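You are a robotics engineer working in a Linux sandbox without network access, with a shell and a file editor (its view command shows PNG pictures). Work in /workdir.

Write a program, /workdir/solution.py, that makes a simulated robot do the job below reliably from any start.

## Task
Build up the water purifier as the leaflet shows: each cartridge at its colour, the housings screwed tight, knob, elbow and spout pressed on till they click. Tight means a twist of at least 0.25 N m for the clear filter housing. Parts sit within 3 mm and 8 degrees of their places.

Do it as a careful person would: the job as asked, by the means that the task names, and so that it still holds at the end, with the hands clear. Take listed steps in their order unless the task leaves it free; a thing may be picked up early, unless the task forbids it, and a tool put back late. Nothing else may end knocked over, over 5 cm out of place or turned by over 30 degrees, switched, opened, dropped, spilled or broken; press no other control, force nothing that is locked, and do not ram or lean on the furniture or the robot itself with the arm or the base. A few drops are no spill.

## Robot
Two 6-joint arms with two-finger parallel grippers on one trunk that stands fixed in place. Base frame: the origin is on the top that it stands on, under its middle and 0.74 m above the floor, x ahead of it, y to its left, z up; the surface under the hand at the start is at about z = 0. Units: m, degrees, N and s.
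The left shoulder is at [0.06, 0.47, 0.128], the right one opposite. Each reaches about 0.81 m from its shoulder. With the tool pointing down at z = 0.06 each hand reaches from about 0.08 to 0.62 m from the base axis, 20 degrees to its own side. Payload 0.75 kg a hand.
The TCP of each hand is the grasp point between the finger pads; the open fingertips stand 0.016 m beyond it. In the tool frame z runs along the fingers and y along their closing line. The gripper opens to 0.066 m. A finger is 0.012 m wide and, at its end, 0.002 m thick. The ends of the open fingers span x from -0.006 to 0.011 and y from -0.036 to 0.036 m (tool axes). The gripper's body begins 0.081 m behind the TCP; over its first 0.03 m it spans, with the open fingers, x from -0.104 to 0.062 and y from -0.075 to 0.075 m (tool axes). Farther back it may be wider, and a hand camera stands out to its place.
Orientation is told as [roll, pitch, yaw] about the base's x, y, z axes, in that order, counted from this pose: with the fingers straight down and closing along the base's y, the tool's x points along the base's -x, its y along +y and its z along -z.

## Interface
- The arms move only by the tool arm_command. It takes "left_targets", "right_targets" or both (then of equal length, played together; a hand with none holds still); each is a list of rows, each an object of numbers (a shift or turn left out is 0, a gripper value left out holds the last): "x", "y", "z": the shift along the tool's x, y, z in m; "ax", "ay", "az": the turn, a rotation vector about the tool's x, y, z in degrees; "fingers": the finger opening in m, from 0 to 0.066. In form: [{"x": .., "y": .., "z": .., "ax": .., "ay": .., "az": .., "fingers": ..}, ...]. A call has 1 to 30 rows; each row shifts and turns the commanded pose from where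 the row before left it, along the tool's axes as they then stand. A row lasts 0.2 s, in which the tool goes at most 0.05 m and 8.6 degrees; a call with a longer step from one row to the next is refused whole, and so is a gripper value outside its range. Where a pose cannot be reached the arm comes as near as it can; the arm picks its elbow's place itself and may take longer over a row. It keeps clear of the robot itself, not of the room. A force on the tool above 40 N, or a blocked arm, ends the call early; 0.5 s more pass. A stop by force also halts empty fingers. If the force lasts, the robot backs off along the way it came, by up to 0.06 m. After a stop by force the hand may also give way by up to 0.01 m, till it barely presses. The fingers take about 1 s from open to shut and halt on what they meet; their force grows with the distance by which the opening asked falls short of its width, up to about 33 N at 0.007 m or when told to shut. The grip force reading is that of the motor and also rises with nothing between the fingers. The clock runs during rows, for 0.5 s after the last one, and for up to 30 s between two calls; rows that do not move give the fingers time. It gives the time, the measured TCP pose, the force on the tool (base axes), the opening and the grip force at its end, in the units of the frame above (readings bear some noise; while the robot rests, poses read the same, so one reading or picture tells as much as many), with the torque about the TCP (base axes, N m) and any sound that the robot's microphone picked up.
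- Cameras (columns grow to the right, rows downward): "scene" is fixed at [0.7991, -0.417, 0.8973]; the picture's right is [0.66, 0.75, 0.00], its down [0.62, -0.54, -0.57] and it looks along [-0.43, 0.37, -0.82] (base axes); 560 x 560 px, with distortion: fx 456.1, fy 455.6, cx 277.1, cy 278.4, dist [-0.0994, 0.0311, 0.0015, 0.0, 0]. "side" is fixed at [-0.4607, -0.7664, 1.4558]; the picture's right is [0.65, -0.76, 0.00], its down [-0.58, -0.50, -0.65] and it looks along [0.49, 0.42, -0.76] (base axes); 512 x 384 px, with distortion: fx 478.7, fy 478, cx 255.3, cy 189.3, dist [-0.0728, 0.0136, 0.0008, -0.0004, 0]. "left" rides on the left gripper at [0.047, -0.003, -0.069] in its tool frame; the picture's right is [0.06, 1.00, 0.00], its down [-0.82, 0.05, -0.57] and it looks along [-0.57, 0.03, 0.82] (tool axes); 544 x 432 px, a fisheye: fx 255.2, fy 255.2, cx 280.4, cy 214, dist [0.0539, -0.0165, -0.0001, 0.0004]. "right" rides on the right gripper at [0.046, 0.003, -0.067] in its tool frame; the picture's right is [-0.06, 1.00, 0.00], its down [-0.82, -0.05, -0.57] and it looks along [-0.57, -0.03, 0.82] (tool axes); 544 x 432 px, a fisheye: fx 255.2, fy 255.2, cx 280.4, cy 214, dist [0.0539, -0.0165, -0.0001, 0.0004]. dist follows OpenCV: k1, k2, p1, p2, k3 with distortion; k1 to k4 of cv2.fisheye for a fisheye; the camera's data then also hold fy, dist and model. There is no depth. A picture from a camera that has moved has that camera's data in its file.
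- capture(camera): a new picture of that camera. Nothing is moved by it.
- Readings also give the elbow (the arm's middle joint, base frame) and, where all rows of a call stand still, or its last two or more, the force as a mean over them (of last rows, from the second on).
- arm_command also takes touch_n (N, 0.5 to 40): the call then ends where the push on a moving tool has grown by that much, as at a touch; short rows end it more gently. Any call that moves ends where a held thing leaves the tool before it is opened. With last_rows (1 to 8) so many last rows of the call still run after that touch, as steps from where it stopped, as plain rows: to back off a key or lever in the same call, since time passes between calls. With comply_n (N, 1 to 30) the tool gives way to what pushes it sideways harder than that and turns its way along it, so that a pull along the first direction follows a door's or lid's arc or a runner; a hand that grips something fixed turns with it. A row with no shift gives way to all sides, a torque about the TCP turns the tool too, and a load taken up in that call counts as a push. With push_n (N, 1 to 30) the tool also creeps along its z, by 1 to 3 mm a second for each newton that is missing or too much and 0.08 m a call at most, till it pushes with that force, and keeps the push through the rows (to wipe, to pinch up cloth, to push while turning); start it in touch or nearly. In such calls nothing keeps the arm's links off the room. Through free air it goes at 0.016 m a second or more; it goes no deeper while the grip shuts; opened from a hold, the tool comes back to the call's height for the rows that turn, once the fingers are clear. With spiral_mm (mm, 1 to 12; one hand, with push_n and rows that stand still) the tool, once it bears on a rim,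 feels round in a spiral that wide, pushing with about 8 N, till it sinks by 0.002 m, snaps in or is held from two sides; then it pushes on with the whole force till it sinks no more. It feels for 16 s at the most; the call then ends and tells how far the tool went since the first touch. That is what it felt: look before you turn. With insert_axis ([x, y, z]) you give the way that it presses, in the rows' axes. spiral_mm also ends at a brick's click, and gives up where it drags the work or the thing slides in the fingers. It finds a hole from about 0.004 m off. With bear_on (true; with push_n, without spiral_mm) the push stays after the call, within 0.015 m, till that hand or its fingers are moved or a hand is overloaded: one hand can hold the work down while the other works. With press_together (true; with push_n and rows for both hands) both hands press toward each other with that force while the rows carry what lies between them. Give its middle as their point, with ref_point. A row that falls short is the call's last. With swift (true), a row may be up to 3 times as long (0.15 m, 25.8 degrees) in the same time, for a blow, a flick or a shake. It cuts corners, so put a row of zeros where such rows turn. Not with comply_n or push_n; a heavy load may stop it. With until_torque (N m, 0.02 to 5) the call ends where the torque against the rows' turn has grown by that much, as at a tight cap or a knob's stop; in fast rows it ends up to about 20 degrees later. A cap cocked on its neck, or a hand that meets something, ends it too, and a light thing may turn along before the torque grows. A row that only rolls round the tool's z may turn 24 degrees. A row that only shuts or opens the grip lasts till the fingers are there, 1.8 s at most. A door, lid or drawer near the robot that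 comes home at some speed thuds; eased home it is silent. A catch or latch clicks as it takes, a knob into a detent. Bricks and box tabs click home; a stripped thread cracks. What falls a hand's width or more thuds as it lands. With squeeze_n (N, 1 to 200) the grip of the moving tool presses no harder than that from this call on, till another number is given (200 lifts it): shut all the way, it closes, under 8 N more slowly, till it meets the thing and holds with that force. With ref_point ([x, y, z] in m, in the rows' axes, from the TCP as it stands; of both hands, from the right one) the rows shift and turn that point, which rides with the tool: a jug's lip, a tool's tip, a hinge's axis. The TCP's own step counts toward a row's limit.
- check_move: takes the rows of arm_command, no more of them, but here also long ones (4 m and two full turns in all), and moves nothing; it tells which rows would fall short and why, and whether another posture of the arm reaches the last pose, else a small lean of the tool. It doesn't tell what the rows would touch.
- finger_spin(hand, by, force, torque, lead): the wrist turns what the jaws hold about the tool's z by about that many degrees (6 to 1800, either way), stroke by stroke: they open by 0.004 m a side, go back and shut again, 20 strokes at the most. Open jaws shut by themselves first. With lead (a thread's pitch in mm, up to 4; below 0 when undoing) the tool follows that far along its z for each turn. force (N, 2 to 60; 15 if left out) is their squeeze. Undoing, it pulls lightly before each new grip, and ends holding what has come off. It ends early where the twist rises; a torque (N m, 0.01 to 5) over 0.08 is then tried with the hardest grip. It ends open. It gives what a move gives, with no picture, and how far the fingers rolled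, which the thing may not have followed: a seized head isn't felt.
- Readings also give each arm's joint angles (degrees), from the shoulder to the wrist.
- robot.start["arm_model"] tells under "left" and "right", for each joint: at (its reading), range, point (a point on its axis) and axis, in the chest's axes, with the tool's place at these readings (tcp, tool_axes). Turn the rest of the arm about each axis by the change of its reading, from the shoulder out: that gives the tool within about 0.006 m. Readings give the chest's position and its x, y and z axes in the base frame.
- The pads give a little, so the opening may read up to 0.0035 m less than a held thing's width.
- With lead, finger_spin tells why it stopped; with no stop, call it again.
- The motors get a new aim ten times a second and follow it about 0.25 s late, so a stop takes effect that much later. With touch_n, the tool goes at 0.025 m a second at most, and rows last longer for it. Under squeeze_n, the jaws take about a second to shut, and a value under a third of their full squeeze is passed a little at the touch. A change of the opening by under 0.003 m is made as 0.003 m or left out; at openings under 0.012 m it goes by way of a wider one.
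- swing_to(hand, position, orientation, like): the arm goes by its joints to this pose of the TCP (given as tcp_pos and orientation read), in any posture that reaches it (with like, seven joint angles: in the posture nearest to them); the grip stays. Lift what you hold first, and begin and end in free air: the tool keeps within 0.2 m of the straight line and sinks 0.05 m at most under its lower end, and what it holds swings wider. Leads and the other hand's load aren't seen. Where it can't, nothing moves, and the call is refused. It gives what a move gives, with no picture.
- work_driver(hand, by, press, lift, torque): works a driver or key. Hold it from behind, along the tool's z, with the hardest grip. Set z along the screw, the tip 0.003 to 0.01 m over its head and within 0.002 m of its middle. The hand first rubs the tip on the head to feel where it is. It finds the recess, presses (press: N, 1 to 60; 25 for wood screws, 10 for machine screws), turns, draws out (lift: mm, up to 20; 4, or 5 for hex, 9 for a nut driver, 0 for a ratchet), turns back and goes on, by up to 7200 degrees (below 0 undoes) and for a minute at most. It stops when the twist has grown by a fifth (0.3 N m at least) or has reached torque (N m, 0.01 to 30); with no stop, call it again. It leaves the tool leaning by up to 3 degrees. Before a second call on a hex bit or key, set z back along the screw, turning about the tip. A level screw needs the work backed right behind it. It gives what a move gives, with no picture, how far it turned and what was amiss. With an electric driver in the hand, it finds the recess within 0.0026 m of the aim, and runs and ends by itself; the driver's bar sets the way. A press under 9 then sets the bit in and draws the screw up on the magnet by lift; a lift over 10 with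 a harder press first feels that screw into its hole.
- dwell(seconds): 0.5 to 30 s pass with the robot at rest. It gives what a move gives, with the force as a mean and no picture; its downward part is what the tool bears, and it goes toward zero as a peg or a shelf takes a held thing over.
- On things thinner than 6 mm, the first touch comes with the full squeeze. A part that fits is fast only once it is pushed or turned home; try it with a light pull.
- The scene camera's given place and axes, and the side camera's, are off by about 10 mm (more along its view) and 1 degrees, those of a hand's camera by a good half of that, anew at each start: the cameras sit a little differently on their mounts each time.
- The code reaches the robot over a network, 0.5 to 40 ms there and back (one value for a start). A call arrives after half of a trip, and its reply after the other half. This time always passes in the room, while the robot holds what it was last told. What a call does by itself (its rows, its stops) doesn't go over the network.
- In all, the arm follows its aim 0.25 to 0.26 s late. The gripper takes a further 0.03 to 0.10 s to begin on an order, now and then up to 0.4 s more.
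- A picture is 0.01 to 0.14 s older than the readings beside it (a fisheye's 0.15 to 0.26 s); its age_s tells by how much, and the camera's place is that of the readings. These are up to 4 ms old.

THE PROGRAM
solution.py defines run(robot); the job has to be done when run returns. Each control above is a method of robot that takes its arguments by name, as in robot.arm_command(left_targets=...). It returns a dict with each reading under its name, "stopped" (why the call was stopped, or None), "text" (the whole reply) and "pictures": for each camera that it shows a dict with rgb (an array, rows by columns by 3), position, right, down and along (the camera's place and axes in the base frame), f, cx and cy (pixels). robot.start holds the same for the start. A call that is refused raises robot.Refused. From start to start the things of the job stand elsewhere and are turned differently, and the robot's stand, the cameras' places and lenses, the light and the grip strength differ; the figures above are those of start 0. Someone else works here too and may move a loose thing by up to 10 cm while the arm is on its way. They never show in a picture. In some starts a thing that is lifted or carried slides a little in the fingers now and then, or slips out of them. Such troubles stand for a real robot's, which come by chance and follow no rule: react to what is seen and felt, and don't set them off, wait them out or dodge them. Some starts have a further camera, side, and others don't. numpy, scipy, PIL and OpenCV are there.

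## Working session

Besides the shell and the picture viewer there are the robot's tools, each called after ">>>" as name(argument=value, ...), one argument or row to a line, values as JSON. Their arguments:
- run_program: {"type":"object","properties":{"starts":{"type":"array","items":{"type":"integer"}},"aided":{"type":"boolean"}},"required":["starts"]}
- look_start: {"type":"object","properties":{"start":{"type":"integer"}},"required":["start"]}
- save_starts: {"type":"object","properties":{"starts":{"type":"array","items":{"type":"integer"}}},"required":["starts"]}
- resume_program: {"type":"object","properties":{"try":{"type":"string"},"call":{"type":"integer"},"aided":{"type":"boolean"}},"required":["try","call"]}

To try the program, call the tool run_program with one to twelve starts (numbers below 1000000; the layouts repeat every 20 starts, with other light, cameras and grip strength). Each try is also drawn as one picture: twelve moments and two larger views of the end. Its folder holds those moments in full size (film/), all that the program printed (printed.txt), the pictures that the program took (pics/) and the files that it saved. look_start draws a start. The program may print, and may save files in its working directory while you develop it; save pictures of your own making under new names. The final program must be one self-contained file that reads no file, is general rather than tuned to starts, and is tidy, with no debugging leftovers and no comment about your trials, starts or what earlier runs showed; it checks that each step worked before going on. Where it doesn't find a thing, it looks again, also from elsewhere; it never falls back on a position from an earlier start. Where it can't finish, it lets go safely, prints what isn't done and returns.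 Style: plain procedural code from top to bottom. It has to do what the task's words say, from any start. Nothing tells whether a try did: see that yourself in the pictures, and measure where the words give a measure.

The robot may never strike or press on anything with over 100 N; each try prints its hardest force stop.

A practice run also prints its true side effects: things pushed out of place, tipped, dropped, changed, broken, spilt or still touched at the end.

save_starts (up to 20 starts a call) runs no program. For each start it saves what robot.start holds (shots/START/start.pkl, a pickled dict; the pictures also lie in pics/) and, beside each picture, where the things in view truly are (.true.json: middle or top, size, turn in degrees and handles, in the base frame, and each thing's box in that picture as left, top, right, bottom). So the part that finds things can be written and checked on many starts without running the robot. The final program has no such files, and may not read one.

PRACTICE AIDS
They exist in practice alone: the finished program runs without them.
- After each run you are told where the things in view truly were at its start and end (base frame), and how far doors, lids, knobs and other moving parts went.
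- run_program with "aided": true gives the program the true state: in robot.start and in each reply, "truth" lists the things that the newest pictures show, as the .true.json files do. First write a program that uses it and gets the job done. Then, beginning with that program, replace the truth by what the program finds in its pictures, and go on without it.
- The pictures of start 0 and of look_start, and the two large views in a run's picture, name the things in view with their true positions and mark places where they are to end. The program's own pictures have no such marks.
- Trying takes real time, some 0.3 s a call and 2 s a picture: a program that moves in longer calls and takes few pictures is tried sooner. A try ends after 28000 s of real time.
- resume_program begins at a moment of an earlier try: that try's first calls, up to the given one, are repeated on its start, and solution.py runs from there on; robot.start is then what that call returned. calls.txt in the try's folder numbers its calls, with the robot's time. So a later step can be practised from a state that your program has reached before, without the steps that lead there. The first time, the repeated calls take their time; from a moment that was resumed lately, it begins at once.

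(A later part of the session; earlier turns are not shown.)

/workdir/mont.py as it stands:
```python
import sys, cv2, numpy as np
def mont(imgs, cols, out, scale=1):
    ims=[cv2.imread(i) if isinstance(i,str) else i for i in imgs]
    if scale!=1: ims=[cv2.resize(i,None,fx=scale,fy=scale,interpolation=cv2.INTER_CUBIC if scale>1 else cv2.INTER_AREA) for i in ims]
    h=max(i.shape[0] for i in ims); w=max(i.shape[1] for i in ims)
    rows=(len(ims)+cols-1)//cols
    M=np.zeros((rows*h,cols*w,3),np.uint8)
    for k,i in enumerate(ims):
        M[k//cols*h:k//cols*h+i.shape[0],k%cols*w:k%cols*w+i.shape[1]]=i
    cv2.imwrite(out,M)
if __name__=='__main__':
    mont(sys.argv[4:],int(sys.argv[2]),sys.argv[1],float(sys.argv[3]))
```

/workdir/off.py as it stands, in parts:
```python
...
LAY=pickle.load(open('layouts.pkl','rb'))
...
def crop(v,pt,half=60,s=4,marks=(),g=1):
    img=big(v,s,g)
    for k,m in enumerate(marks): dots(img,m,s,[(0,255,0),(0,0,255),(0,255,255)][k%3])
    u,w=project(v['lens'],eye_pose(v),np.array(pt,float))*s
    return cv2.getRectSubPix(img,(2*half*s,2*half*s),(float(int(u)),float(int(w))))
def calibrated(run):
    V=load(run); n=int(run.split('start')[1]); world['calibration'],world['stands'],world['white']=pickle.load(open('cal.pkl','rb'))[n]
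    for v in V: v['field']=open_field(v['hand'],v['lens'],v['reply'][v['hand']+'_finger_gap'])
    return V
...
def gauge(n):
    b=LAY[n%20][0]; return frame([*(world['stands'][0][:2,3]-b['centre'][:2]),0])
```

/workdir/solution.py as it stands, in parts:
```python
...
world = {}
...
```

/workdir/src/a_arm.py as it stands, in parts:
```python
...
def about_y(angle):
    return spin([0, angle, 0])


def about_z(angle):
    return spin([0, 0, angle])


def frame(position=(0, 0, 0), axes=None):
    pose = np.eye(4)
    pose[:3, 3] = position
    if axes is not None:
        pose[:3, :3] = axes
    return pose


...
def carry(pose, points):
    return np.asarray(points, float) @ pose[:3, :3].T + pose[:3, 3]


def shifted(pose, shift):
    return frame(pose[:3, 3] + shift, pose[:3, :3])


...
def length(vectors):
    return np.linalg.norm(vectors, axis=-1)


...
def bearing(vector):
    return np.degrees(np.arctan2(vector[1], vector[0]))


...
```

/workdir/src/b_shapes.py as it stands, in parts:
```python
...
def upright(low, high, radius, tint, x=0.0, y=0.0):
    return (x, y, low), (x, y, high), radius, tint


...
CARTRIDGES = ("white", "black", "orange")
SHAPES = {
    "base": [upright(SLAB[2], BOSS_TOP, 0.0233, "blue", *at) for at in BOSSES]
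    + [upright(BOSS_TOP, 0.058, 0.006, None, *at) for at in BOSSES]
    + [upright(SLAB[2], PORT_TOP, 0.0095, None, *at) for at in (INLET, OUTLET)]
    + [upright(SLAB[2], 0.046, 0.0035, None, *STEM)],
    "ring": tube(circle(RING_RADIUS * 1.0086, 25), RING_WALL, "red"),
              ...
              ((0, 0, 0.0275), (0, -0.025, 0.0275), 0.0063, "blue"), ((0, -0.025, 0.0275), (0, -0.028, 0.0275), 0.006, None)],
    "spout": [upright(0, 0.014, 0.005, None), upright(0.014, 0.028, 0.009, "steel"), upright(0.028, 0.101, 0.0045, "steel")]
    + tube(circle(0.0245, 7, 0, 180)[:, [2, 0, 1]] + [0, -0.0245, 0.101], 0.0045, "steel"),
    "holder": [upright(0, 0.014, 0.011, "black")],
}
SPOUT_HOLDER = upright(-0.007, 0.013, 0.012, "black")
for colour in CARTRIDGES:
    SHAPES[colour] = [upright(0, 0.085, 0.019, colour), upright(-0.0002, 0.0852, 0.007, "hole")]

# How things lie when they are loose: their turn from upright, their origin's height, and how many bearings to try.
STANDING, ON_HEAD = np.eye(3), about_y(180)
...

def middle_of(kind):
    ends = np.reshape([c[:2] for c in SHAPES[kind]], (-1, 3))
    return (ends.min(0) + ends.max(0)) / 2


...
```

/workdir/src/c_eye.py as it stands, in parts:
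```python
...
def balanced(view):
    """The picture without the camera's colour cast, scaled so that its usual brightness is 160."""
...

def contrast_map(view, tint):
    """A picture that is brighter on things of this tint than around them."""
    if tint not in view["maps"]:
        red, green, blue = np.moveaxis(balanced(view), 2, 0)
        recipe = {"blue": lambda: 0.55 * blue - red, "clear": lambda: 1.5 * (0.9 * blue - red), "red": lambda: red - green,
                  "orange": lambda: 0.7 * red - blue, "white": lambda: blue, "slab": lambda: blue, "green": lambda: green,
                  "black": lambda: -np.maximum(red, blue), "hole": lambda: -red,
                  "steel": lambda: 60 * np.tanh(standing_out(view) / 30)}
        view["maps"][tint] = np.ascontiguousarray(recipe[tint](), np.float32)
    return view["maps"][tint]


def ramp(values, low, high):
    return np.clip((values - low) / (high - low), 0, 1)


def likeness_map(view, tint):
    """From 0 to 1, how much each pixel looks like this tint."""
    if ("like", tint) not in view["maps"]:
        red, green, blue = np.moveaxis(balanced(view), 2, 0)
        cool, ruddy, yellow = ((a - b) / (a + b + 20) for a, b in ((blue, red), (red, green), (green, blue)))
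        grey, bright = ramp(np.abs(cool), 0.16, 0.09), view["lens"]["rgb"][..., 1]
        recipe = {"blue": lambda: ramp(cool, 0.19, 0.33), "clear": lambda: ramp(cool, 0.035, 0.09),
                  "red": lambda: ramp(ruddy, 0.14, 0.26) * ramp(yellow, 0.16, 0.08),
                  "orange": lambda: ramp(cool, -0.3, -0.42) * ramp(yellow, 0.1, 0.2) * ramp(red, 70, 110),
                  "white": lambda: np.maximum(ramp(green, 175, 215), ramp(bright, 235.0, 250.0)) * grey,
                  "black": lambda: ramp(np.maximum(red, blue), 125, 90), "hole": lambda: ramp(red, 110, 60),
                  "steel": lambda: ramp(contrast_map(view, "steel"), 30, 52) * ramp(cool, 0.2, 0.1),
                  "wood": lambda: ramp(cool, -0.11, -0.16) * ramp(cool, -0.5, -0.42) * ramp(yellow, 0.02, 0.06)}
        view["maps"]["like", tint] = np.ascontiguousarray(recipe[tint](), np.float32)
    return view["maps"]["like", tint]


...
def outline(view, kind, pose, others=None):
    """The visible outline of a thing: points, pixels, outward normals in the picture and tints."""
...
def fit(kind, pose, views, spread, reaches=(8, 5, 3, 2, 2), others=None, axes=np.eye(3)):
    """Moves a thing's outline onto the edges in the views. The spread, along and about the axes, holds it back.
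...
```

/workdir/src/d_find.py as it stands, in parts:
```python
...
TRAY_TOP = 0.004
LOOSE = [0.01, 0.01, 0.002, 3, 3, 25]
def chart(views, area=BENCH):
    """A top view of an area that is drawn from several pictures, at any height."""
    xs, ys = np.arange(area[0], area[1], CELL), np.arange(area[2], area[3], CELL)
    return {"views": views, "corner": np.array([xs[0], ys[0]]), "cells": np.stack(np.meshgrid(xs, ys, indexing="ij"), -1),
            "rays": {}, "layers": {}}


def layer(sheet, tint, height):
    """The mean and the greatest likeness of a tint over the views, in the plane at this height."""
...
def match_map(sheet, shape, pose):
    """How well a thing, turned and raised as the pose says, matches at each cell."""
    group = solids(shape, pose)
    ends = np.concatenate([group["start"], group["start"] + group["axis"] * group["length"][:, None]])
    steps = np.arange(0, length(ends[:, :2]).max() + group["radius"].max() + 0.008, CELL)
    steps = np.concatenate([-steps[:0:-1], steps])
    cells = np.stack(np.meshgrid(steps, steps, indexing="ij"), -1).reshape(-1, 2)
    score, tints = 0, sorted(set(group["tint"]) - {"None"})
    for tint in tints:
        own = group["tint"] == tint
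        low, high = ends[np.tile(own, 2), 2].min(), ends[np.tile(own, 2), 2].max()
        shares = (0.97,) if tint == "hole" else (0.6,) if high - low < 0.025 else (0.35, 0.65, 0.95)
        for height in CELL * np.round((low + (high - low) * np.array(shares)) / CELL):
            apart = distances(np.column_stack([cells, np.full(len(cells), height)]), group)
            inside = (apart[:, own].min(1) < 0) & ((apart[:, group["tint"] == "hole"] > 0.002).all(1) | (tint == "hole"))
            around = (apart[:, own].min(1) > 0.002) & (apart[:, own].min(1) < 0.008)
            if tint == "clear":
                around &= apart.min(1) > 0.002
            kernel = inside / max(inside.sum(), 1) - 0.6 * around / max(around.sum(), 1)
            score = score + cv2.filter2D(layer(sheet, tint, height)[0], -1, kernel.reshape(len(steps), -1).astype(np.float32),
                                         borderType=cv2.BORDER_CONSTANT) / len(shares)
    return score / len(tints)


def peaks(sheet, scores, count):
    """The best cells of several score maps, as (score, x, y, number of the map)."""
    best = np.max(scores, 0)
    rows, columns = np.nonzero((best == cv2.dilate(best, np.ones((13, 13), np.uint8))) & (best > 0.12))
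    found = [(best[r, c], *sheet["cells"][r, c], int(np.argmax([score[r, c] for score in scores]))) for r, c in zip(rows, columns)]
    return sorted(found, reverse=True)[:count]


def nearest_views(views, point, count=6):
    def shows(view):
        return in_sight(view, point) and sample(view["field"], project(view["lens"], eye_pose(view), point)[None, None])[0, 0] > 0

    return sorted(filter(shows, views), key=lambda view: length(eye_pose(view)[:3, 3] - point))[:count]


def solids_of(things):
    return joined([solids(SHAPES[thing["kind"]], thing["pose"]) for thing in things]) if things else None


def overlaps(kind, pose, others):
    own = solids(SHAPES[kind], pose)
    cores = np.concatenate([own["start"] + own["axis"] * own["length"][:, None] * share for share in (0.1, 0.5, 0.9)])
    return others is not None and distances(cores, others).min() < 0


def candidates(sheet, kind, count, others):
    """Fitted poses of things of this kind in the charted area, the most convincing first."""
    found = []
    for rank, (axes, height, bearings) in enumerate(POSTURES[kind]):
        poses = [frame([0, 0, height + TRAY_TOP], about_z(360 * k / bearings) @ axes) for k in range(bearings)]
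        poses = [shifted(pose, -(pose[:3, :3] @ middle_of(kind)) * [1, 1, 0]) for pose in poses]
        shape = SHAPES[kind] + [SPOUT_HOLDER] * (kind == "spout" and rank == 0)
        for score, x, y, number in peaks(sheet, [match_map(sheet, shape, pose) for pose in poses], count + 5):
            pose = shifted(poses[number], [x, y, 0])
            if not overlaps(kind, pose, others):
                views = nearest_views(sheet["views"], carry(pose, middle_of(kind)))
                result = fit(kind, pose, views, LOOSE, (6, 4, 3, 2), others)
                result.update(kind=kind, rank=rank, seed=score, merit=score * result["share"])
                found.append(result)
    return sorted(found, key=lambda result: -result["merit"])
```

```bash
cd /workdir && python3 - <<'E'
s=open('src/c_eye.py').read()
s=s.replace('''        grey, bright = ramp(np.abs(cool), 0.16, 0.09), view["lens"]["rgb"][..., 1]
''','''        grey, glare = ramp(np.abs(cool), 0.16, 0.09), ramp(view["lens"]["rgb"], 238.0, 251.0)
''')
s=s.replace('''ramp(cool, -0.3, -0.42) * ramp(yellow, 0.1, 0.2) * ramp(red, 70, 110)''','''ramp(red - blue + 40 * glare[..., 0], 95, 120) * ramp(yellow, 0.06, 0.12)''')
s=s.replace('ramp(bright, 235.0, 250.0)','glare[..., 1]')
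open('src/c_eye.py','w').write(s)
s=open('src/b_shapes.py').read()
s=s.replace('''"holder": [upright(0, 0.014, 0.011, "black")],''','''"holder": [upright(0, 0.014, 0.011, "black"), upright(0.001, 0.0142, 0.0055, "hole")],''')
a=s.index('# How things lie'); b=s.index('def middle_of')
s=s[:a]+'''# How things rest when they are loose: their turn from upright, their origin's height, the bearings to try, how likely it is.
STANDING, ON_SIDE, ON_HEAD = np.eye(3), about_y(90), about_y(180)
POSTURES = {
    "ring": [(STANDING, 0.0095, 1, 1), (STANDING, 0.002, 1, 1), (STANDING, 0.03, 1, 0.7), (STANDING, 0.042, 1, 0.7)],
    "stopper": [(STANDING, 0, 1, 1), (about_y(37), 0.004, 8, 0.9), (ON_SIDE, 0.016, 8, 0.7), (ON_HEAD, 0.018, 1, 0.7)],
    "housing": [(STANDING, 0, 1, 1), (ON_SIDE, 0.028, 24, 0.7), (ON_HEAD, 0.114, 1, 0.7)],
    "knob": [(STANDING, 0, 1, 1), (ON_SIDE, 0.014, 8, 0.7)],
    "elbow": [(STANDING, 0, 12, 1), (ON_SIDE, 0.009, 12, 1), (ON_SIDE.T, 0.009, 12, 1)],
    "spout": [(STANDING, 0.007, 24, 1), (ON_SIDE, 0.007, 36, 0.5), (ON_SIDE.T, 0.007, 36, 0.5)],
    "holder": [(STANDING, 0, 1, 1)],
    **{colour: [(STANDING, 0, 1, 1), (ON_SIDE, 0.019, 24, 0.7)] for colour in CARTRIDGES},
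}


'''+s[b:]
open('src/b_shapes.py','w').write(s)
s=open('src/d_find.py').read()
s=s.replace('''    score, tints = 0, sorted(set(group["tint"]) - {"None"})
    for tint in tints:
        own = group["tint"] == tint
''','''    product, tints = 1, sorted(set(group["tint"]) - {"None"})
    for tint in tints:
        own, score = group["tint"] == tint, 0
''').replace('''    return score / len(tints)''','''        product = product * np.maximum(score, 0.02)
    return product ** (1 / len(tints))''')
s=s.replace('for rank, (axes, height, bearings) in','for rank, (axes, height, bearings, odds) in').replace('merit=score * result["share"]','merit=odds * score * result["share"]')
open('src/d_find.py','w').write(s)
E
cat > t10.py <<'E'
from off import *
NAME={'ring':'ring','stopper':'stopper','housing':'housing','knob':'knob','elbow':'elbow','spout':'spout','white':'white','black':'black filter','orange':'orange'}
ALL=[40,45,46,47,48,49,51,54,55,56,58,59]
def truths(n,kind): return [carry(gauge(n),t['centre']) for t in LAY[n%20] if NAME.get(kind,'#') in t['name']]
if __name__=='__main__':
  for n in (ALL if sys.argv[1]=='all' else map(int,sys.argv[1].split(','))):
    V=calibrated(f'runs/021_start{n}'); sheet=chart([v for v in V if v['tag']=='survey']); known=[dict(kind='base',pose=world['stands'][0])]
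    line=f'{n}'; t=time.process_time()
    for group in sys.argv[2].split(','):
        C=[];got=[];left={}
        for kind in group.split('+'):
            left[kind]=len(truths(n,kind)) or 1; C+=candidates(sheet,kind,left[kind],solids_of(known))
        line+=' |'; extra=set()
        for c in sorted(C,key=lambda c:-c['merit']):
            kind=c['kind']
            if overlaps(kind,c['pose'],solids_of(got)) or kind in extra: continue
            d=min([length(c['pivot']-p)*1000 for p in truths(n,kind)] or [0])
            line+=f" {'/' if not left[kind] else ''}{kind[:2]}{c['rank']}:{c['merit']*100:.0f}"+(f"!!{d:.0f}" if d>6 and left[kind] else '')
            if left[kind]: left[kind]-=1; got.append(c)
            else: extra.add(kind)
        known+=got
    print(line,f'{time.process_time()-t:.0f}s',flush=True)
E
K=housing,orange+white+black,ring,stopper+elbow,spout,knob+holder
(python3 t10.py 40,45,46,47,48,49 $K > v/o1 &  python3 t10.py 51,54,55,56,58,59 $K > v/o2; wait; cat v/o1 v/o2)
```

```text
40 | ho1:25 ho0:15 ho0:15 /ho0:2 | bl0:56 or0:54 wh0:39 /wh1:8 /bl0:7 /or1:2 | ri0:92 ri0:92 ri0:89 /ri2:15 | st0:86 st0:78 st0:75 el2:72 /st1:37 | sp0:20 /sp2:8 | kn0:82 ho0:26 /kn0:18 /ho0:14 16s
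45 | ho1:39 ho1:30 ho1:28 /ho0:3 | or0:56 bl0:49 wh0:20 /wh1:8 /bl0:5 /or1:1 | ri0:92 ri0:92 ri0:91 /ri2:5 | st0:93 st0:79 el2:73 st1:53 /st1:48 | sp1:7!!514 /sp0:7 | kn0:53 /kn0:20 ho0:14 /ho0:14 16s
46 | ho1:38 ho1:31 ho0:16 /ho0:4 | bl0:57 or0:53 wh0:28 /wh1:6 /bl0:5 /or0:2 | ri0:88 ri0:88 ri0:87 /ri2:7 | st0:82 el2:76 st0:69 st0:63 /st1:49 | sp0:23 /sp2:8 | kn0:77 /kn0:46 ho0:27 /ho0:25 15s
47 | ho1:36 ho1:26 ho0:13 /ho0:5 | bl0:53 or0:52 wh0:34 /wh1:8 /bl0:6 /or0:2 | ri0:93 ri0:93 ri0:87 /ri2:7 | st0:91 st0:89 st0:87 el0:51 /st2:34 /el1:22 | sp2:10!!574 /sp2:6 | kn0:65 /kn0:34 ho0:20 /ho0:12 16s
48 | ho1:33 ho1:30 ho0:16 /ho0:3 | or0:59 bl0:51 wh0:31 /bl0:7 /wh0:6 /or0:3 | ri0:92 ri0:82 ri0:82 /ri2:5 | st0:90 st0:80 el2:68 st0:63 /st0:40 /el2:15 | sp0:23 /sp1:7 | kn0:44!!243 /kn0:43 ho0:26 /ho0:19 16s
49 | ho1:29 ho0:3!!244 ho0:3!!74 /ho0:3 | bl0:48 or0:30 wh0:27 /wh1:7 /bl0:5 /or0:2 | ri0:89 ri0:88 ri0:88 /ri2:3 | st0:87 st0:86 st0:86 /st1:29 | sp0:7!!758 /sp1:7 | kn0:66 /kn0:18 ho0:15 /ho0:13 15s
51 | ho1:31 ho1:18 ho0:4!!316 /ho0:4 | bl0:57 or0:56 wh0:40 /bl0:7 /wh0:7 /or0:1 | ri0:90 ri0:89 ri0:88 /ri2:5 | st0:83 st0:83 st0:72 el2:72 /st0:26 | sp0:18 /sp2:8 | kn0:56 /kn0:34 ho0:23 /ho0:16 16s
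54 | ho1:32 ho0:16 ho0:14 /ho0:4 | bl0:54 or0:48 wh0:38 /wh1:10 /bl0:8 /or1:4 | ri0:91 ri0:90 ri0:89 /ri2:7 | st0:90 st0:85 st0:83 el2:67 /st3:43 | sp2:9!!576 /sp0:7 | ho0:27 kn0:19!!1010 /kn0:18 /ho0:10 16s
55 | ho1:23 ho0:11 ho0:11 /ho0:4 | or0:56 bl0:51 wh0:31 /bl0:8 /wh1:7 /or1:2 | ri0:90 ri0:85 ri0:83 /ri2:9 | st0:80 el2:77 st0:76 st0:76 /st1:27 | sp2:9!!575 /sp2:8 | kn0:83 /kn0:32 ho0:24 /ho0:15 16s
56 | ho1:29 ho0:10 ho0:4!!640 /ho0:4 | or0:54 bl0:49 wh0:37 /bl0:9 /wh1:8 /or0:4 | ri0:92 ri0:84 ri0:84 /ri2:5 | st0:94 st0:80 el2:61 st1:34!!248 /st1:33 | sp2:8!!574 /sp1:7 | kn0:77 /kn0:23 ho0:19 /ho0:11 16s
58 | ho1:32 ho1:29 ho1:23!!12 /ho0:5 | bl0:51 wh0:38 or0:22 /wh0:7 /bl0:6 /or0:2 | ri0:87 ri0:85 ri0:81 /ri2:5 | st0:83 st0:82 st0:78 el2:75 /st1:48 | sp0:19!!6 /sp1:7 | kn0:74 ho0:37 /ho0:23 /kn0:21 16s
59 | ho1:33 ho1:24 ho0:4!!18 /ho0:3 | or0:62 bl0:54 wh0:25 /wh1:6 /bl0:6 /or0:1 | ri0:93 ri0:92 ri0:88 /ri2:8 | st0:87 st0:85 el2:82 st0:76 /st1:41 | sp2:10!!575 /sp2:7 | kn0:62 /kn0:31 ho0:12 /ho0:12 16s
```

```bash
cd /workdir && cat > t11.py <<'E'
from t10 import *
ims=[]
for n in (45,47,54,56,49):
    V=calibrated(f'runs/021_start{n}'); S=[v for v in V if v['tag']=='survey']; p=truths(n,'spout')[0]
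    vs=nearest_views(S,p,3)
    for v in vs: ims.append(crop(v,p,60,2))
    sheet=chart(S,(p[0]-.12,p[0]+.12,p[1]-.12,p[1]+.12))
    for t,h in (('black',.016),('steel',.06),('steel',.1),('steel',.13)):
        ims.append(cv2.cvtColor(cv2.resize((layer(sheet,t,h)[0]*255).astype(np.uint8),(240,240)),cv2.COLOR_GRAY2BGR))
mont(ims,7,'v/a.png')
E
python3 t11.py
```

```text
(no output)
```

View /workdir/v/a.png

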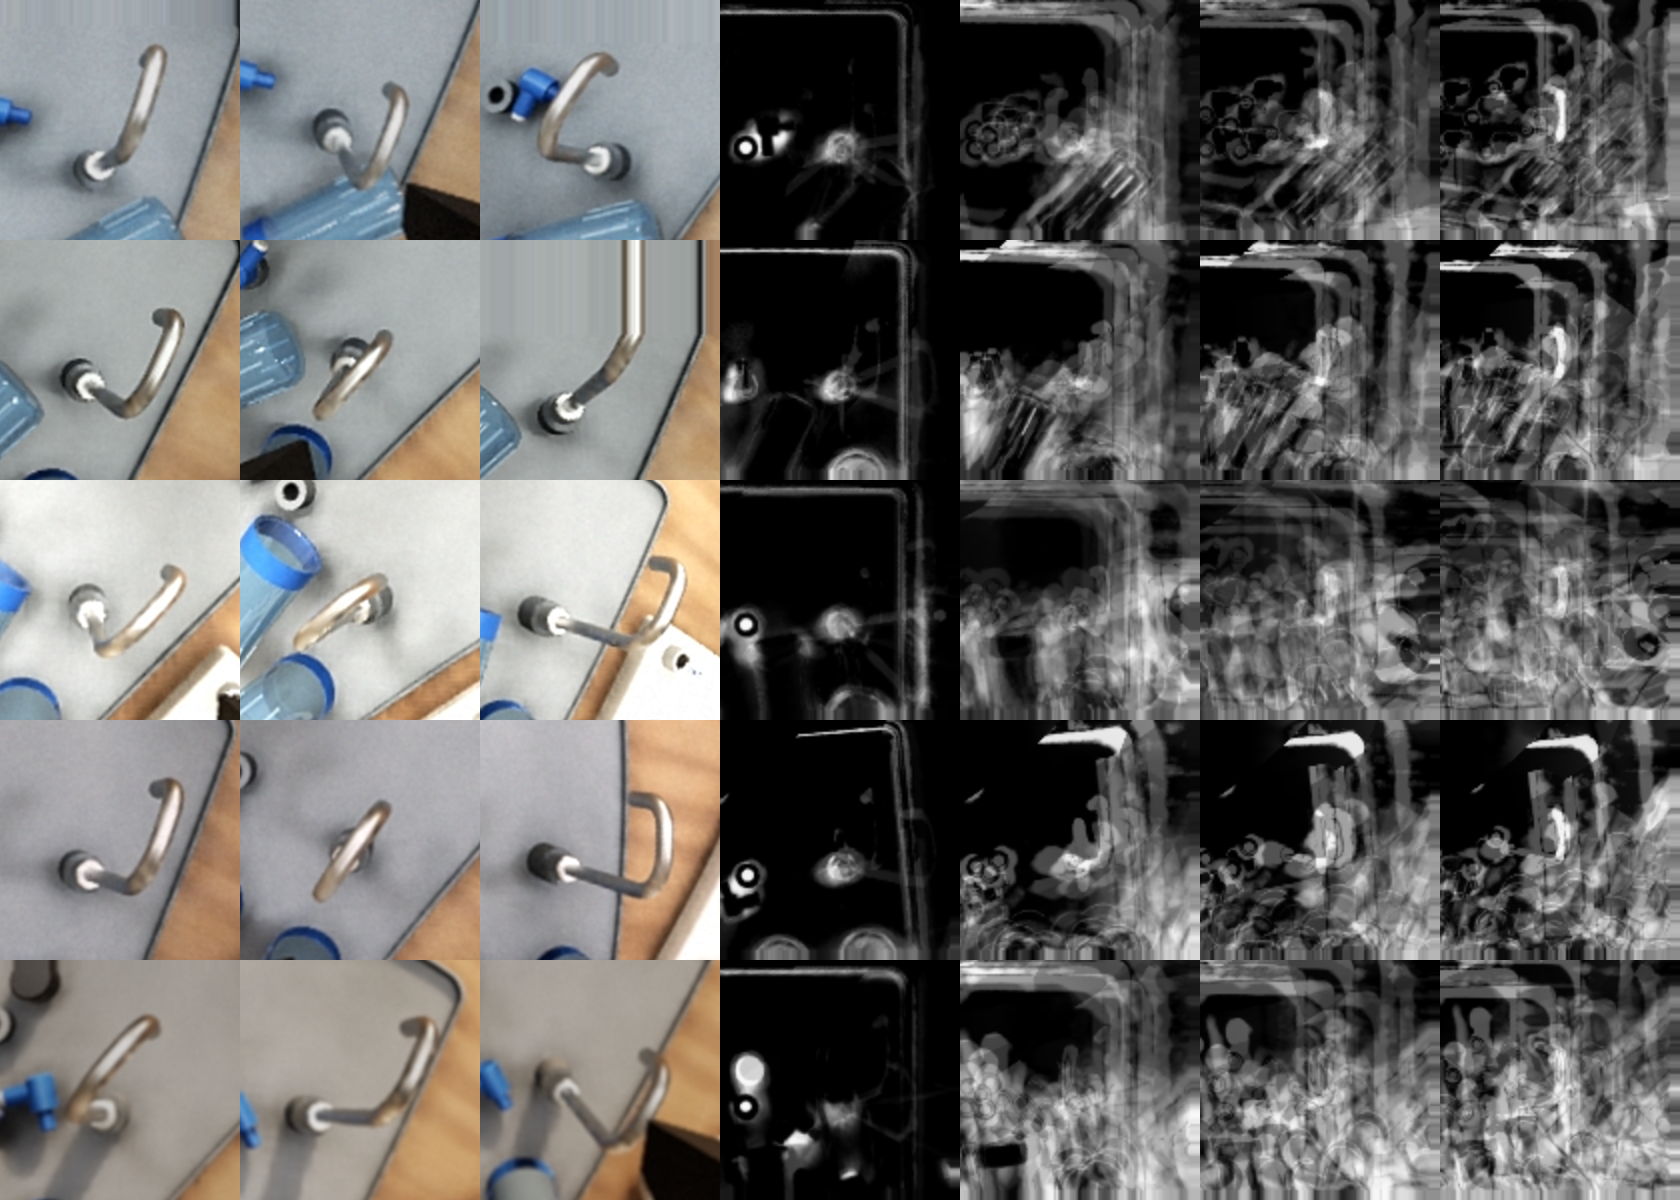

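```bash
cd /workdir && cat > t11.py <<'E'
from t10 import *
ims=[]
K=cv2.getStructuringElement(cv2.MORPH_ELLIPSE,(21,21)); K3=cv2.getStructuringElement(cv2.MORPH_ELLIPSE,(5,5))
for n in (45,47,54,56,49,59):
    V=calibrated(f'runs/021_start{n}'); S=[v for v in V if v['tag']=='survey' and v['hand']=='right']; p=truths(n,'spout')[0]
    for v in S:
        b=cv2.GaussianBlur(balanced(v),(0,0),.7); g=b[...,1].copy()
        v['maps']['like','top']=ramp(cv2.morphologyEx(b[...,2].copy(),cv2.MORPH_TOPHAT,K),20,50)
        v['maps']['like','dark']=ramp(cv2.morphologyEx(cv2.morphologyEx(g,cv2.MORPH_CLOSE,K3),cv2.MORPH_BLACKHAT,K),15,40)
    sheet=chart(S,(p[0]-.12,p[0]+.12,p[1]-.12,p[1]+.12))
    for t,h in (('top',.038),('top',.138),('dark',.03),('dark',.06),('dark',.09),('dark',.12)):
        ims.append(cv2.cvtColor(cv2.resize((layer(sheet,t,h)[0]*255).astype(np.uint8),(240,240)),cv2.COLOR_GRAY2BGR))
mont(ims,6,'v/a.png',.8)
E
python3 t11.py
```

```text
(no output)
```

View /workdir/v/a.png

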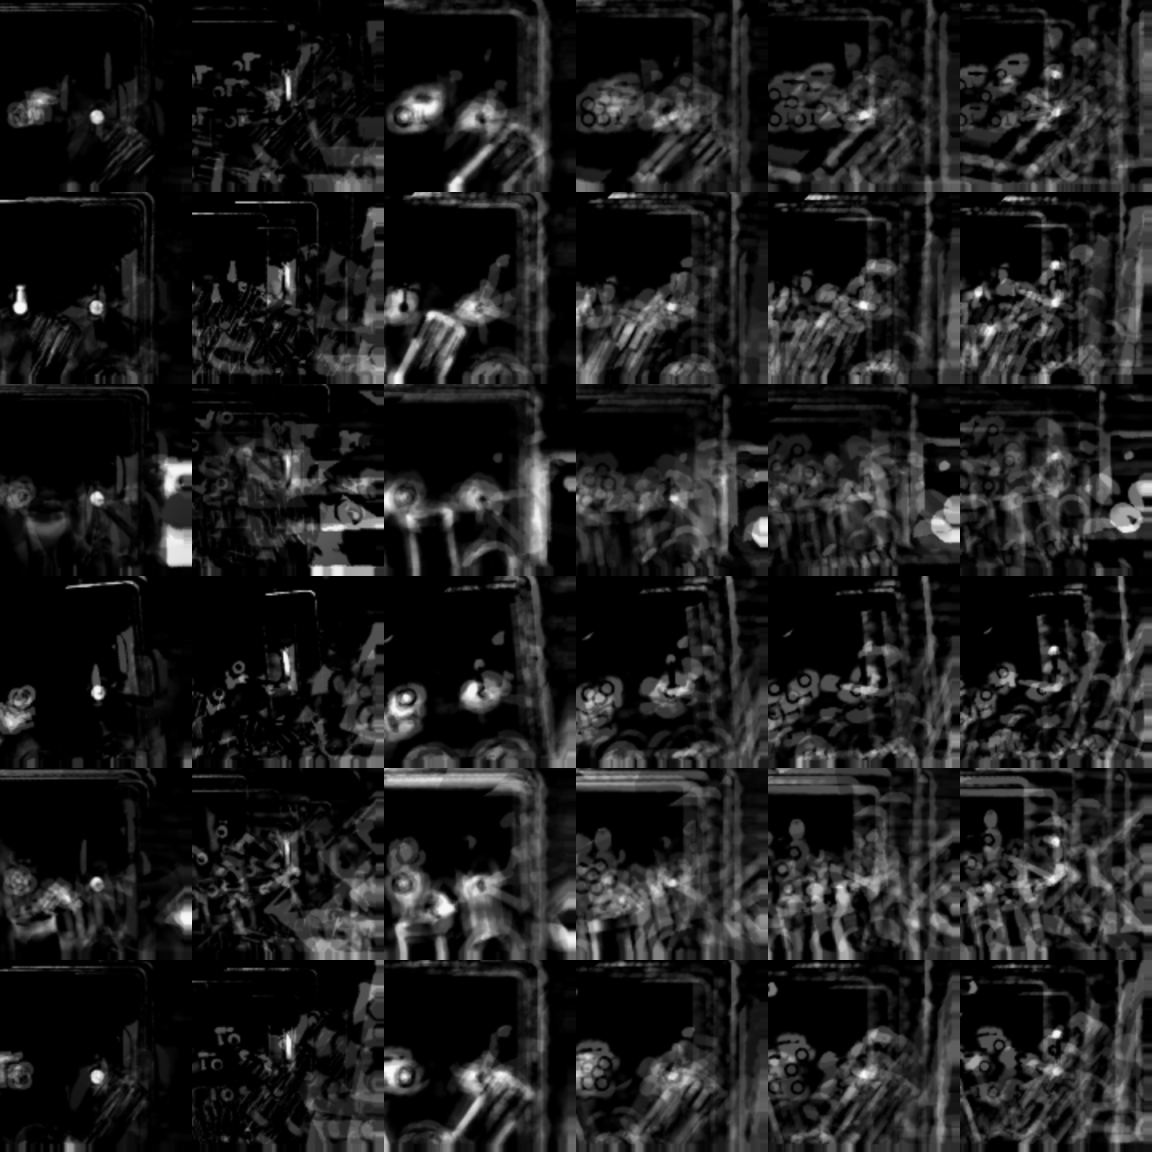

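```bash
cd /workdir && python3 - <<'E'
s=open('src/c_eye.py').read()
s=s.replace('''"steel": lambda: ramp(contrast_map(view, "steel"), 30, 52) * ramp(cool, 0.2, 0.1),''','''"steel": lambda: ramp(gleam(blue), 20, 50) * ramp(cool, 0.2, 0.1), "flange": lambda: likeness_map(view, "steel"),''')
s=s.replace('''def contrast_map(view, tint):''','''def gleam(picture):
    """How much narrow stripes and spots are brighter than what is beside them."""
    disc = cv2.getStructuringElement(cv2.MORPH_ELLIPSE, (25, 25))
    return cv2.morphologyEx(cv2.GaussianBlur(picture, (0, 0), 0.7), cv2.MORPH_TOPHAT, disc)


def contrast_map(view, tint):''')
s=s.replace('"slab": lambda: blue,','"slab": lambda: blue, "flange": lambda: blue,')
open('src/c_eye.py','w').write(s)
s=open('src/b_shapes.py').read()
s=s.replace('upright(0.014, 0.028, 0.009, "steel"), upright(0.028, 0.101, 0.0045, "steel")]','upright(0.014, 0.027, 0.009, None), upright(0.027, 0.028, 0.009, "flange"),\n              upright(0.028, 0.101, 0.0045, "steel")]')
s=s.replace('SPOUT_HOLDER = upright(-0.007, 0.013, 0.012, "black")\n','')
s=s.replace('''# How things rest''','''# The parts by which these things show best from above while they stand.
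TELLTALES = {"housing": [upright(0.06, 0.114, 0.0265, "clear")],
             "spout": [upright(0.026, 0.029, 0.008, "flange"), ((0, -0.008, 0.128), (0, -0.041, 0.128), 0.005, "steel")]}

# How things rest''')
open('src/b_shapes.py','w').write(s)
s=open('src/d_find.py').read()
a=s.index('def candidates')
s=s[:a]+'''def candidates(sheet, kind, count, others):
    """Fitted poses of things of this kind in the charted area, each with a merit."""
    found = []
    for rank, (axes, height, bearings, odds) in enumerate(POSTURES[kind]):
        poses = [frame([0, 0, height + TRAY_TOP], about_z(360 * k / bearings) @ axes) for k in range(bearings)]
        poses = [shifted(pose, -(pose[:3, :3] @ middle_of(kind)) * [1, 1, 0]) for pose in poses]
        shape = TELLTALES.get(kind, SHAPES[kind]) if rank == 0 else SHAPES[kind]
        seeds = [(score, shifted(poses[number], [x, y, 0]))
                 for score, x, y, number in peaks(sheet, [match_map(sheet, shape, pose) for pose in poses])]
        for score, pose in itertools.islice((seed for seed in seeds if not overlaps(kind, seed[1], others)), count + 2):
            result = fit(kind, pose, nearest_views(sheet["views"], carry(pose, middle_of(kind))), LOOSE, (6, 4, 3, 2), others)
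            found.append({**result, "kind": kind, "rank": rank, "merit": odds * score * result["share"]})
    return found
'''
s=s.replace('def peaks(sheet, scores, count):','def peaks(sheet, scores):').replace('reverse=True)[:count]\n\n\ndef nearest','reverse=True)\n\n\ndef nearest')
open('src/d_find.py','w').write(s)
E
K=housing,orange+white+black,ring,stopper+elbow,spout,knob+holder
(python3 t10.py 40,45,46,47,48,49 $K > v/o1 &  python3 t10.py 51,54,55,56,58,59 $K > v/o2; wait; cat v/o1 v/o2) | cut -d'|' -f1,2,5-
```

```text
40 | ho0:35 ho0:31 ho1:25 /ho0:4 | st0:86 st0:78 st0:75 el2:72 /st1:37 | sp0:14!!731 /sp0:13 | kn0:82 /kn0:39 ho0:14 /ho0:12 15s
45 | ho1:39 ho1:30 ho1:28 /ho0:3 | st0:93 st0:79 el2:73 st1:53 /st1:26 | sp0:17!!424 /sp0:10 | kn0:53 /kn0:20 ho0:14 /ho0:14 15s
46 | ho0:38 ho1:38 ho1:31 /ho2:1 | st0:82 el2:76 st0:69 st0:63 /st1:33 | sp0:18!!749 /sp0:15 | kn0:77 /kn0:39 ho0:25 /ho0:19 14s
47 | ho0:38 ho1:36 ho1:26 /ho2:2 | st0:91 st0:89 st0:87 el0:51 /st2:34 | sp0:16!!768 /sp0:13 | kn0:65 /kn0:34 ho0:20 /ho0:11 14s
48 | ho0:37 ho1:33 ho1:30 /ho2:1 | st0:90 st0:80 el2:68 st0:63 /st0:40 | sp0:16!!330 /sp0:14 | kn0:43 /kn0:38 ho0:19 /ho0:14 14s
49 | ho1:29 ho0:28 ho0:21 /ho0:1 | st0:87 st0:86 st0:86 el2:71 /st1:28 | sp0:11!!254 /sp0:10 | kn0:66 /kn0:19 ho0:15 /ho0:14 15s
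51 | ho1:31 ho0:25 ho1:18 /ho2:2 | st0:83 st0:83 st0:72 el2:72 /st1:50 | sp0:16!!751 /sp0:13 | kn0:56 /kn0:25 ho0:16 /ho0:16 15s
54 | ho0:36 ho0:34 ho1:32 /ho0:3 | st0:90 st0:85 st0:83 el2:67 /st1:37 | sp0:18!!752 /sp0:17 | ho0:27 kn0:19!!1007 /kn1:15 /ho0:10 15s
55 | ho0:35 ho0:32 ho1:23 /ho0:2 | st0:80 el2:77 st0:76 st0:76 /st1:27 | sp0:14!!770 /sp0:12 | kn0:83 ho0:17 /ho0:14 /kn0:11 14s
56 | ho0:35 ho0:32 ho1:29 /ho0:5 | st0:94 st0:80 st0:77 el2:61 /st0:29 | sp0:10!!787 /sp0:10 | kn0:77 /kn0:23 ho0:15 /ho0:9 14s
58 | ho1:32 ho1:29 ho1:23!!12 | st0:83 st0:82 st0:78 el2:75 /st1:37 | sp0:15!!754 /sp0:14 | kn0:74 /kn0:36 ho0:18 /ho0:14 14s
59 | ho1:33 ho0:29 ho1:24 /ho0:3 | st0:87 st0:85 el2:82 st0:76 /st1:41 | sp0:12!!786 /sp0:10 | kn0:62 /kn0:31 ho0:12 /ho0:12 15s
```

```bash
cd /workdir && cat > t11.py <<'E'
from t10 import *
ims=[]
for n in (45,47,54,56):
    V=calibrated(f'runs/021_start{n}'); S=[v for v in V if v['tag']=='survey']; p=truths(n,'spout')[0]
    sheet=chart(S); kind='spout'
    poses=[frame([0,0,.011],about_z(15*k)) for k in range(24)]; poses=[shifted(q,-(q[:3,:3]@middle_of(kind))*[1,1,0]) for q in poses]
    M=[match_map(sheet,TELLTALES[kind],q) for q in poses]; P=peaks(sheet,M)
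    print(n,p,[(round(float(s),2),round(x,3),round(y,3)) for s,x,y,k in P[:4]])
    i,(s,x,y,k)=min(enumerate(P),key=lambda a:np.hypot(a[1][1]-p[0],a[1][2]-p[1])); print('  true',i,s,x,y,k*15)
    vs=nearest_views(S,p); r=fit(kind,shifted(poses[k],[x,y,0]),vs,LOOSE,(6,4,3,2)); print(r['share'],r['pivot']-p)
    for v in vs[:4]: ims.append(crop(v,p,55,3,[outline(v,kind,r['pose'])[1]]))
    ims.append(cv2.cvtColor(cv2.resize((np.max(M,0)*400).clip(0,255).astype(np.uint8),None,fx=.6,fy=.6),cv2.COLOR_GRAY2BGR))
mont(ims,5,'v/a.png',.9)
E
python3 t11.py
```

```text
45 [ 0.361 -0.306  0.076] [(0.55, np.float64(0.634), np.float64(0.044)), (0.54, np.float64(0.35), np.float64(0.474)), (0.52, np.float64(0.556), np.float64(0.074)), (0.51, np.float64(0.57), np.float64(0.064))]
  true 15 0.4522294 0.36000000000000026 -0.3059999999999996 270
0.6392405063291139 [-0.001  0.001 -0.002]
47 [ 0.311 -0.306  0.076] [(0.58, np.float64(0.258), np.float64(0.462)), (0.58, np.float64(0.634), np.float64(-0.14)), (0.57, np.float64(0.282), np.float64(0.484)), (0.56, np.float64(0.634), np.float64(-0.256))]
  true 6 0.5174447 0.3100000000000002 -0.3059999999999996 270
0.7201365187713311 [-0.003 -0.    -0.001]
54 [ 0.363 -0.157  0.076] [(0.58, np.float64(0.378), np.float64(0.596)), (0.57, np.float64(0.33), np.float64(0.59)), (0.57, np.float64(0.304), np.float64(0.548)), (0.57, np.float64(0.574), np.float64(0.214))]
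  true 24 0.44026485 0.36400000000000027 -0.14399999999999946 240
0.4123989218328841 [-0.     0.013 -0.002]
56 [ 0.295 -0.301  0.076] [(0.6, np.float64(0.306), np.float64(0.484)), (0.58, np.float64(0.262), np.float64(0.478)), (0.57, np.float64(0.634), np.float64(-0.254)), (0.55, np.float64(0.634), np.float64(-0.222))]
  true 4 0.5463639 0.2940000000000002 -0.2999999999999996 270
0.5495867768595041 [-0.002 -0.001 -0.001]
```

View /workdir/v/a.png

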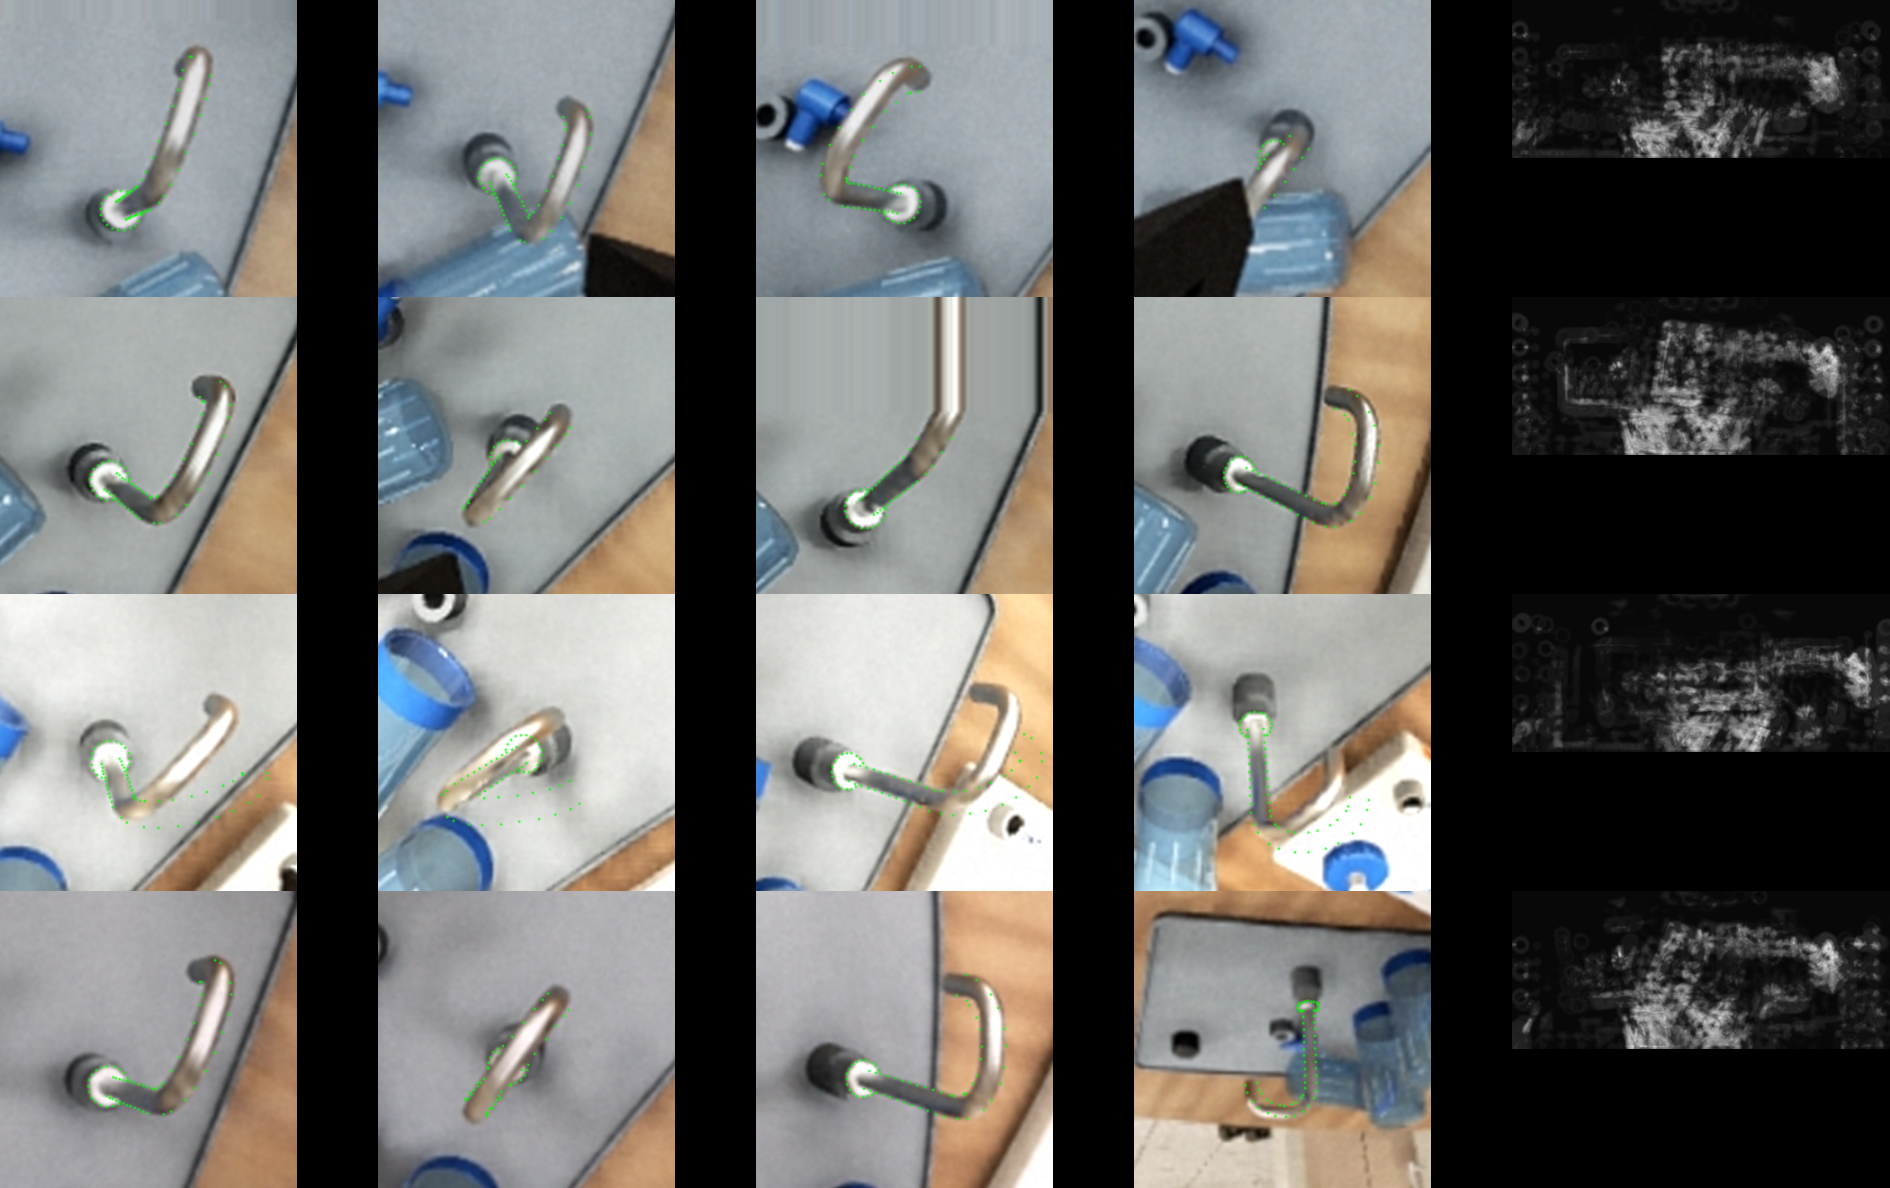

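```bash
cd /workdir && python3 - <<'E'
s=open('src/b_shapes.py').read()
s=s.replace('''"spout": [upright(0.026, 0.029, 0.008, "flange"), ((0, -0.008, 0.128), (0, -0.041, 0.128), 0.005, "steel")]}''','''"spout": [upright(0, 0.013, 0.012, "black"), upright(0.026, 0.029, 0.008, "flange"),
                       ((0, -0.008, 0.128), (0, -0.041, 0.128), 0.003, "steel")]}''')
open('src/b_shapes.py','w').write(s)
s=open('src/d_find.py').read()
s=s.replace('''- 0.6 * around / max(around.sum(), 1)''','''- (1 if tint in ("steel", "flange") else 0.6) * around / max(around.sum(), 1)''')
s=s.replace('''        product = product * np.maximum(score, 0.02)''','''        product = product * np.maximum(cv2.dilate(score, np.ones((5, 5))) if tint == "steel" else score, 0.03)''')
open('src/d_find.py','w').write(s)
s=open('t10.py').read()
s=s.replace('''            if left[kind]: left''','''            if kind=='spout' and left[kind]: line+=f"y{bearing(c['pose'][:,0]):.0f}"
            if left[kind]: left''')
open('t10.py','w').write(s)
E
K=housing,spout
(python3 t10.py 40,45,46,47,48,49 $K > v/o1 &  python3 t10.py 51,54,55,56,58,59 $K > v/o2; wait; cat v/o1 v/o2) | cut -d'|' -f1,3-
```

```text
40 | sp0:21y-90 /sp0:7 7s
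45 | sp0:27y-92 /sp1:4 6s
46 | sp0:29y-90 /sp0:7 6s
47 | sp0:27y-92 /sp0:5 6s
48 | sp0:25y-80 /sp0:9 6s
49 | sp0:6!!501y-10 /sp2:5 6s
51 | sp0:22y-91 /sp0:7 7s
54 | sp0:11!!769y-88 /sp1:6 6s
55 | sp0:24y-91 /sp0:9 6s
56 | sp0:23y-84 /sp2:5 6s
58 | sp0:24!!6y-92 /sp0:10 6s
59 | sp0:25y-92 /sp0:7 6s
```

```bash
cd /workdir && cat > t11.py <<'E'
from t10 import *
ims=[]
for n in (40,45,48,49,54,56):
    V=calibrated(f'runs/021_start{n}'); S=[v for v in V if v['tag']=='survey']
    sheet=chart(S,(0.0,.7,-.75,.75)); m,b=layer(sheet,'wood',0)
    im=np.dstack([b,m,m])*255
    ims.append(im.astype(np.uint8)[::-1,::-1].copy())
mont(ims,2,'v/a.png')
E
python3 t11.py
```

```text
(no output)
```

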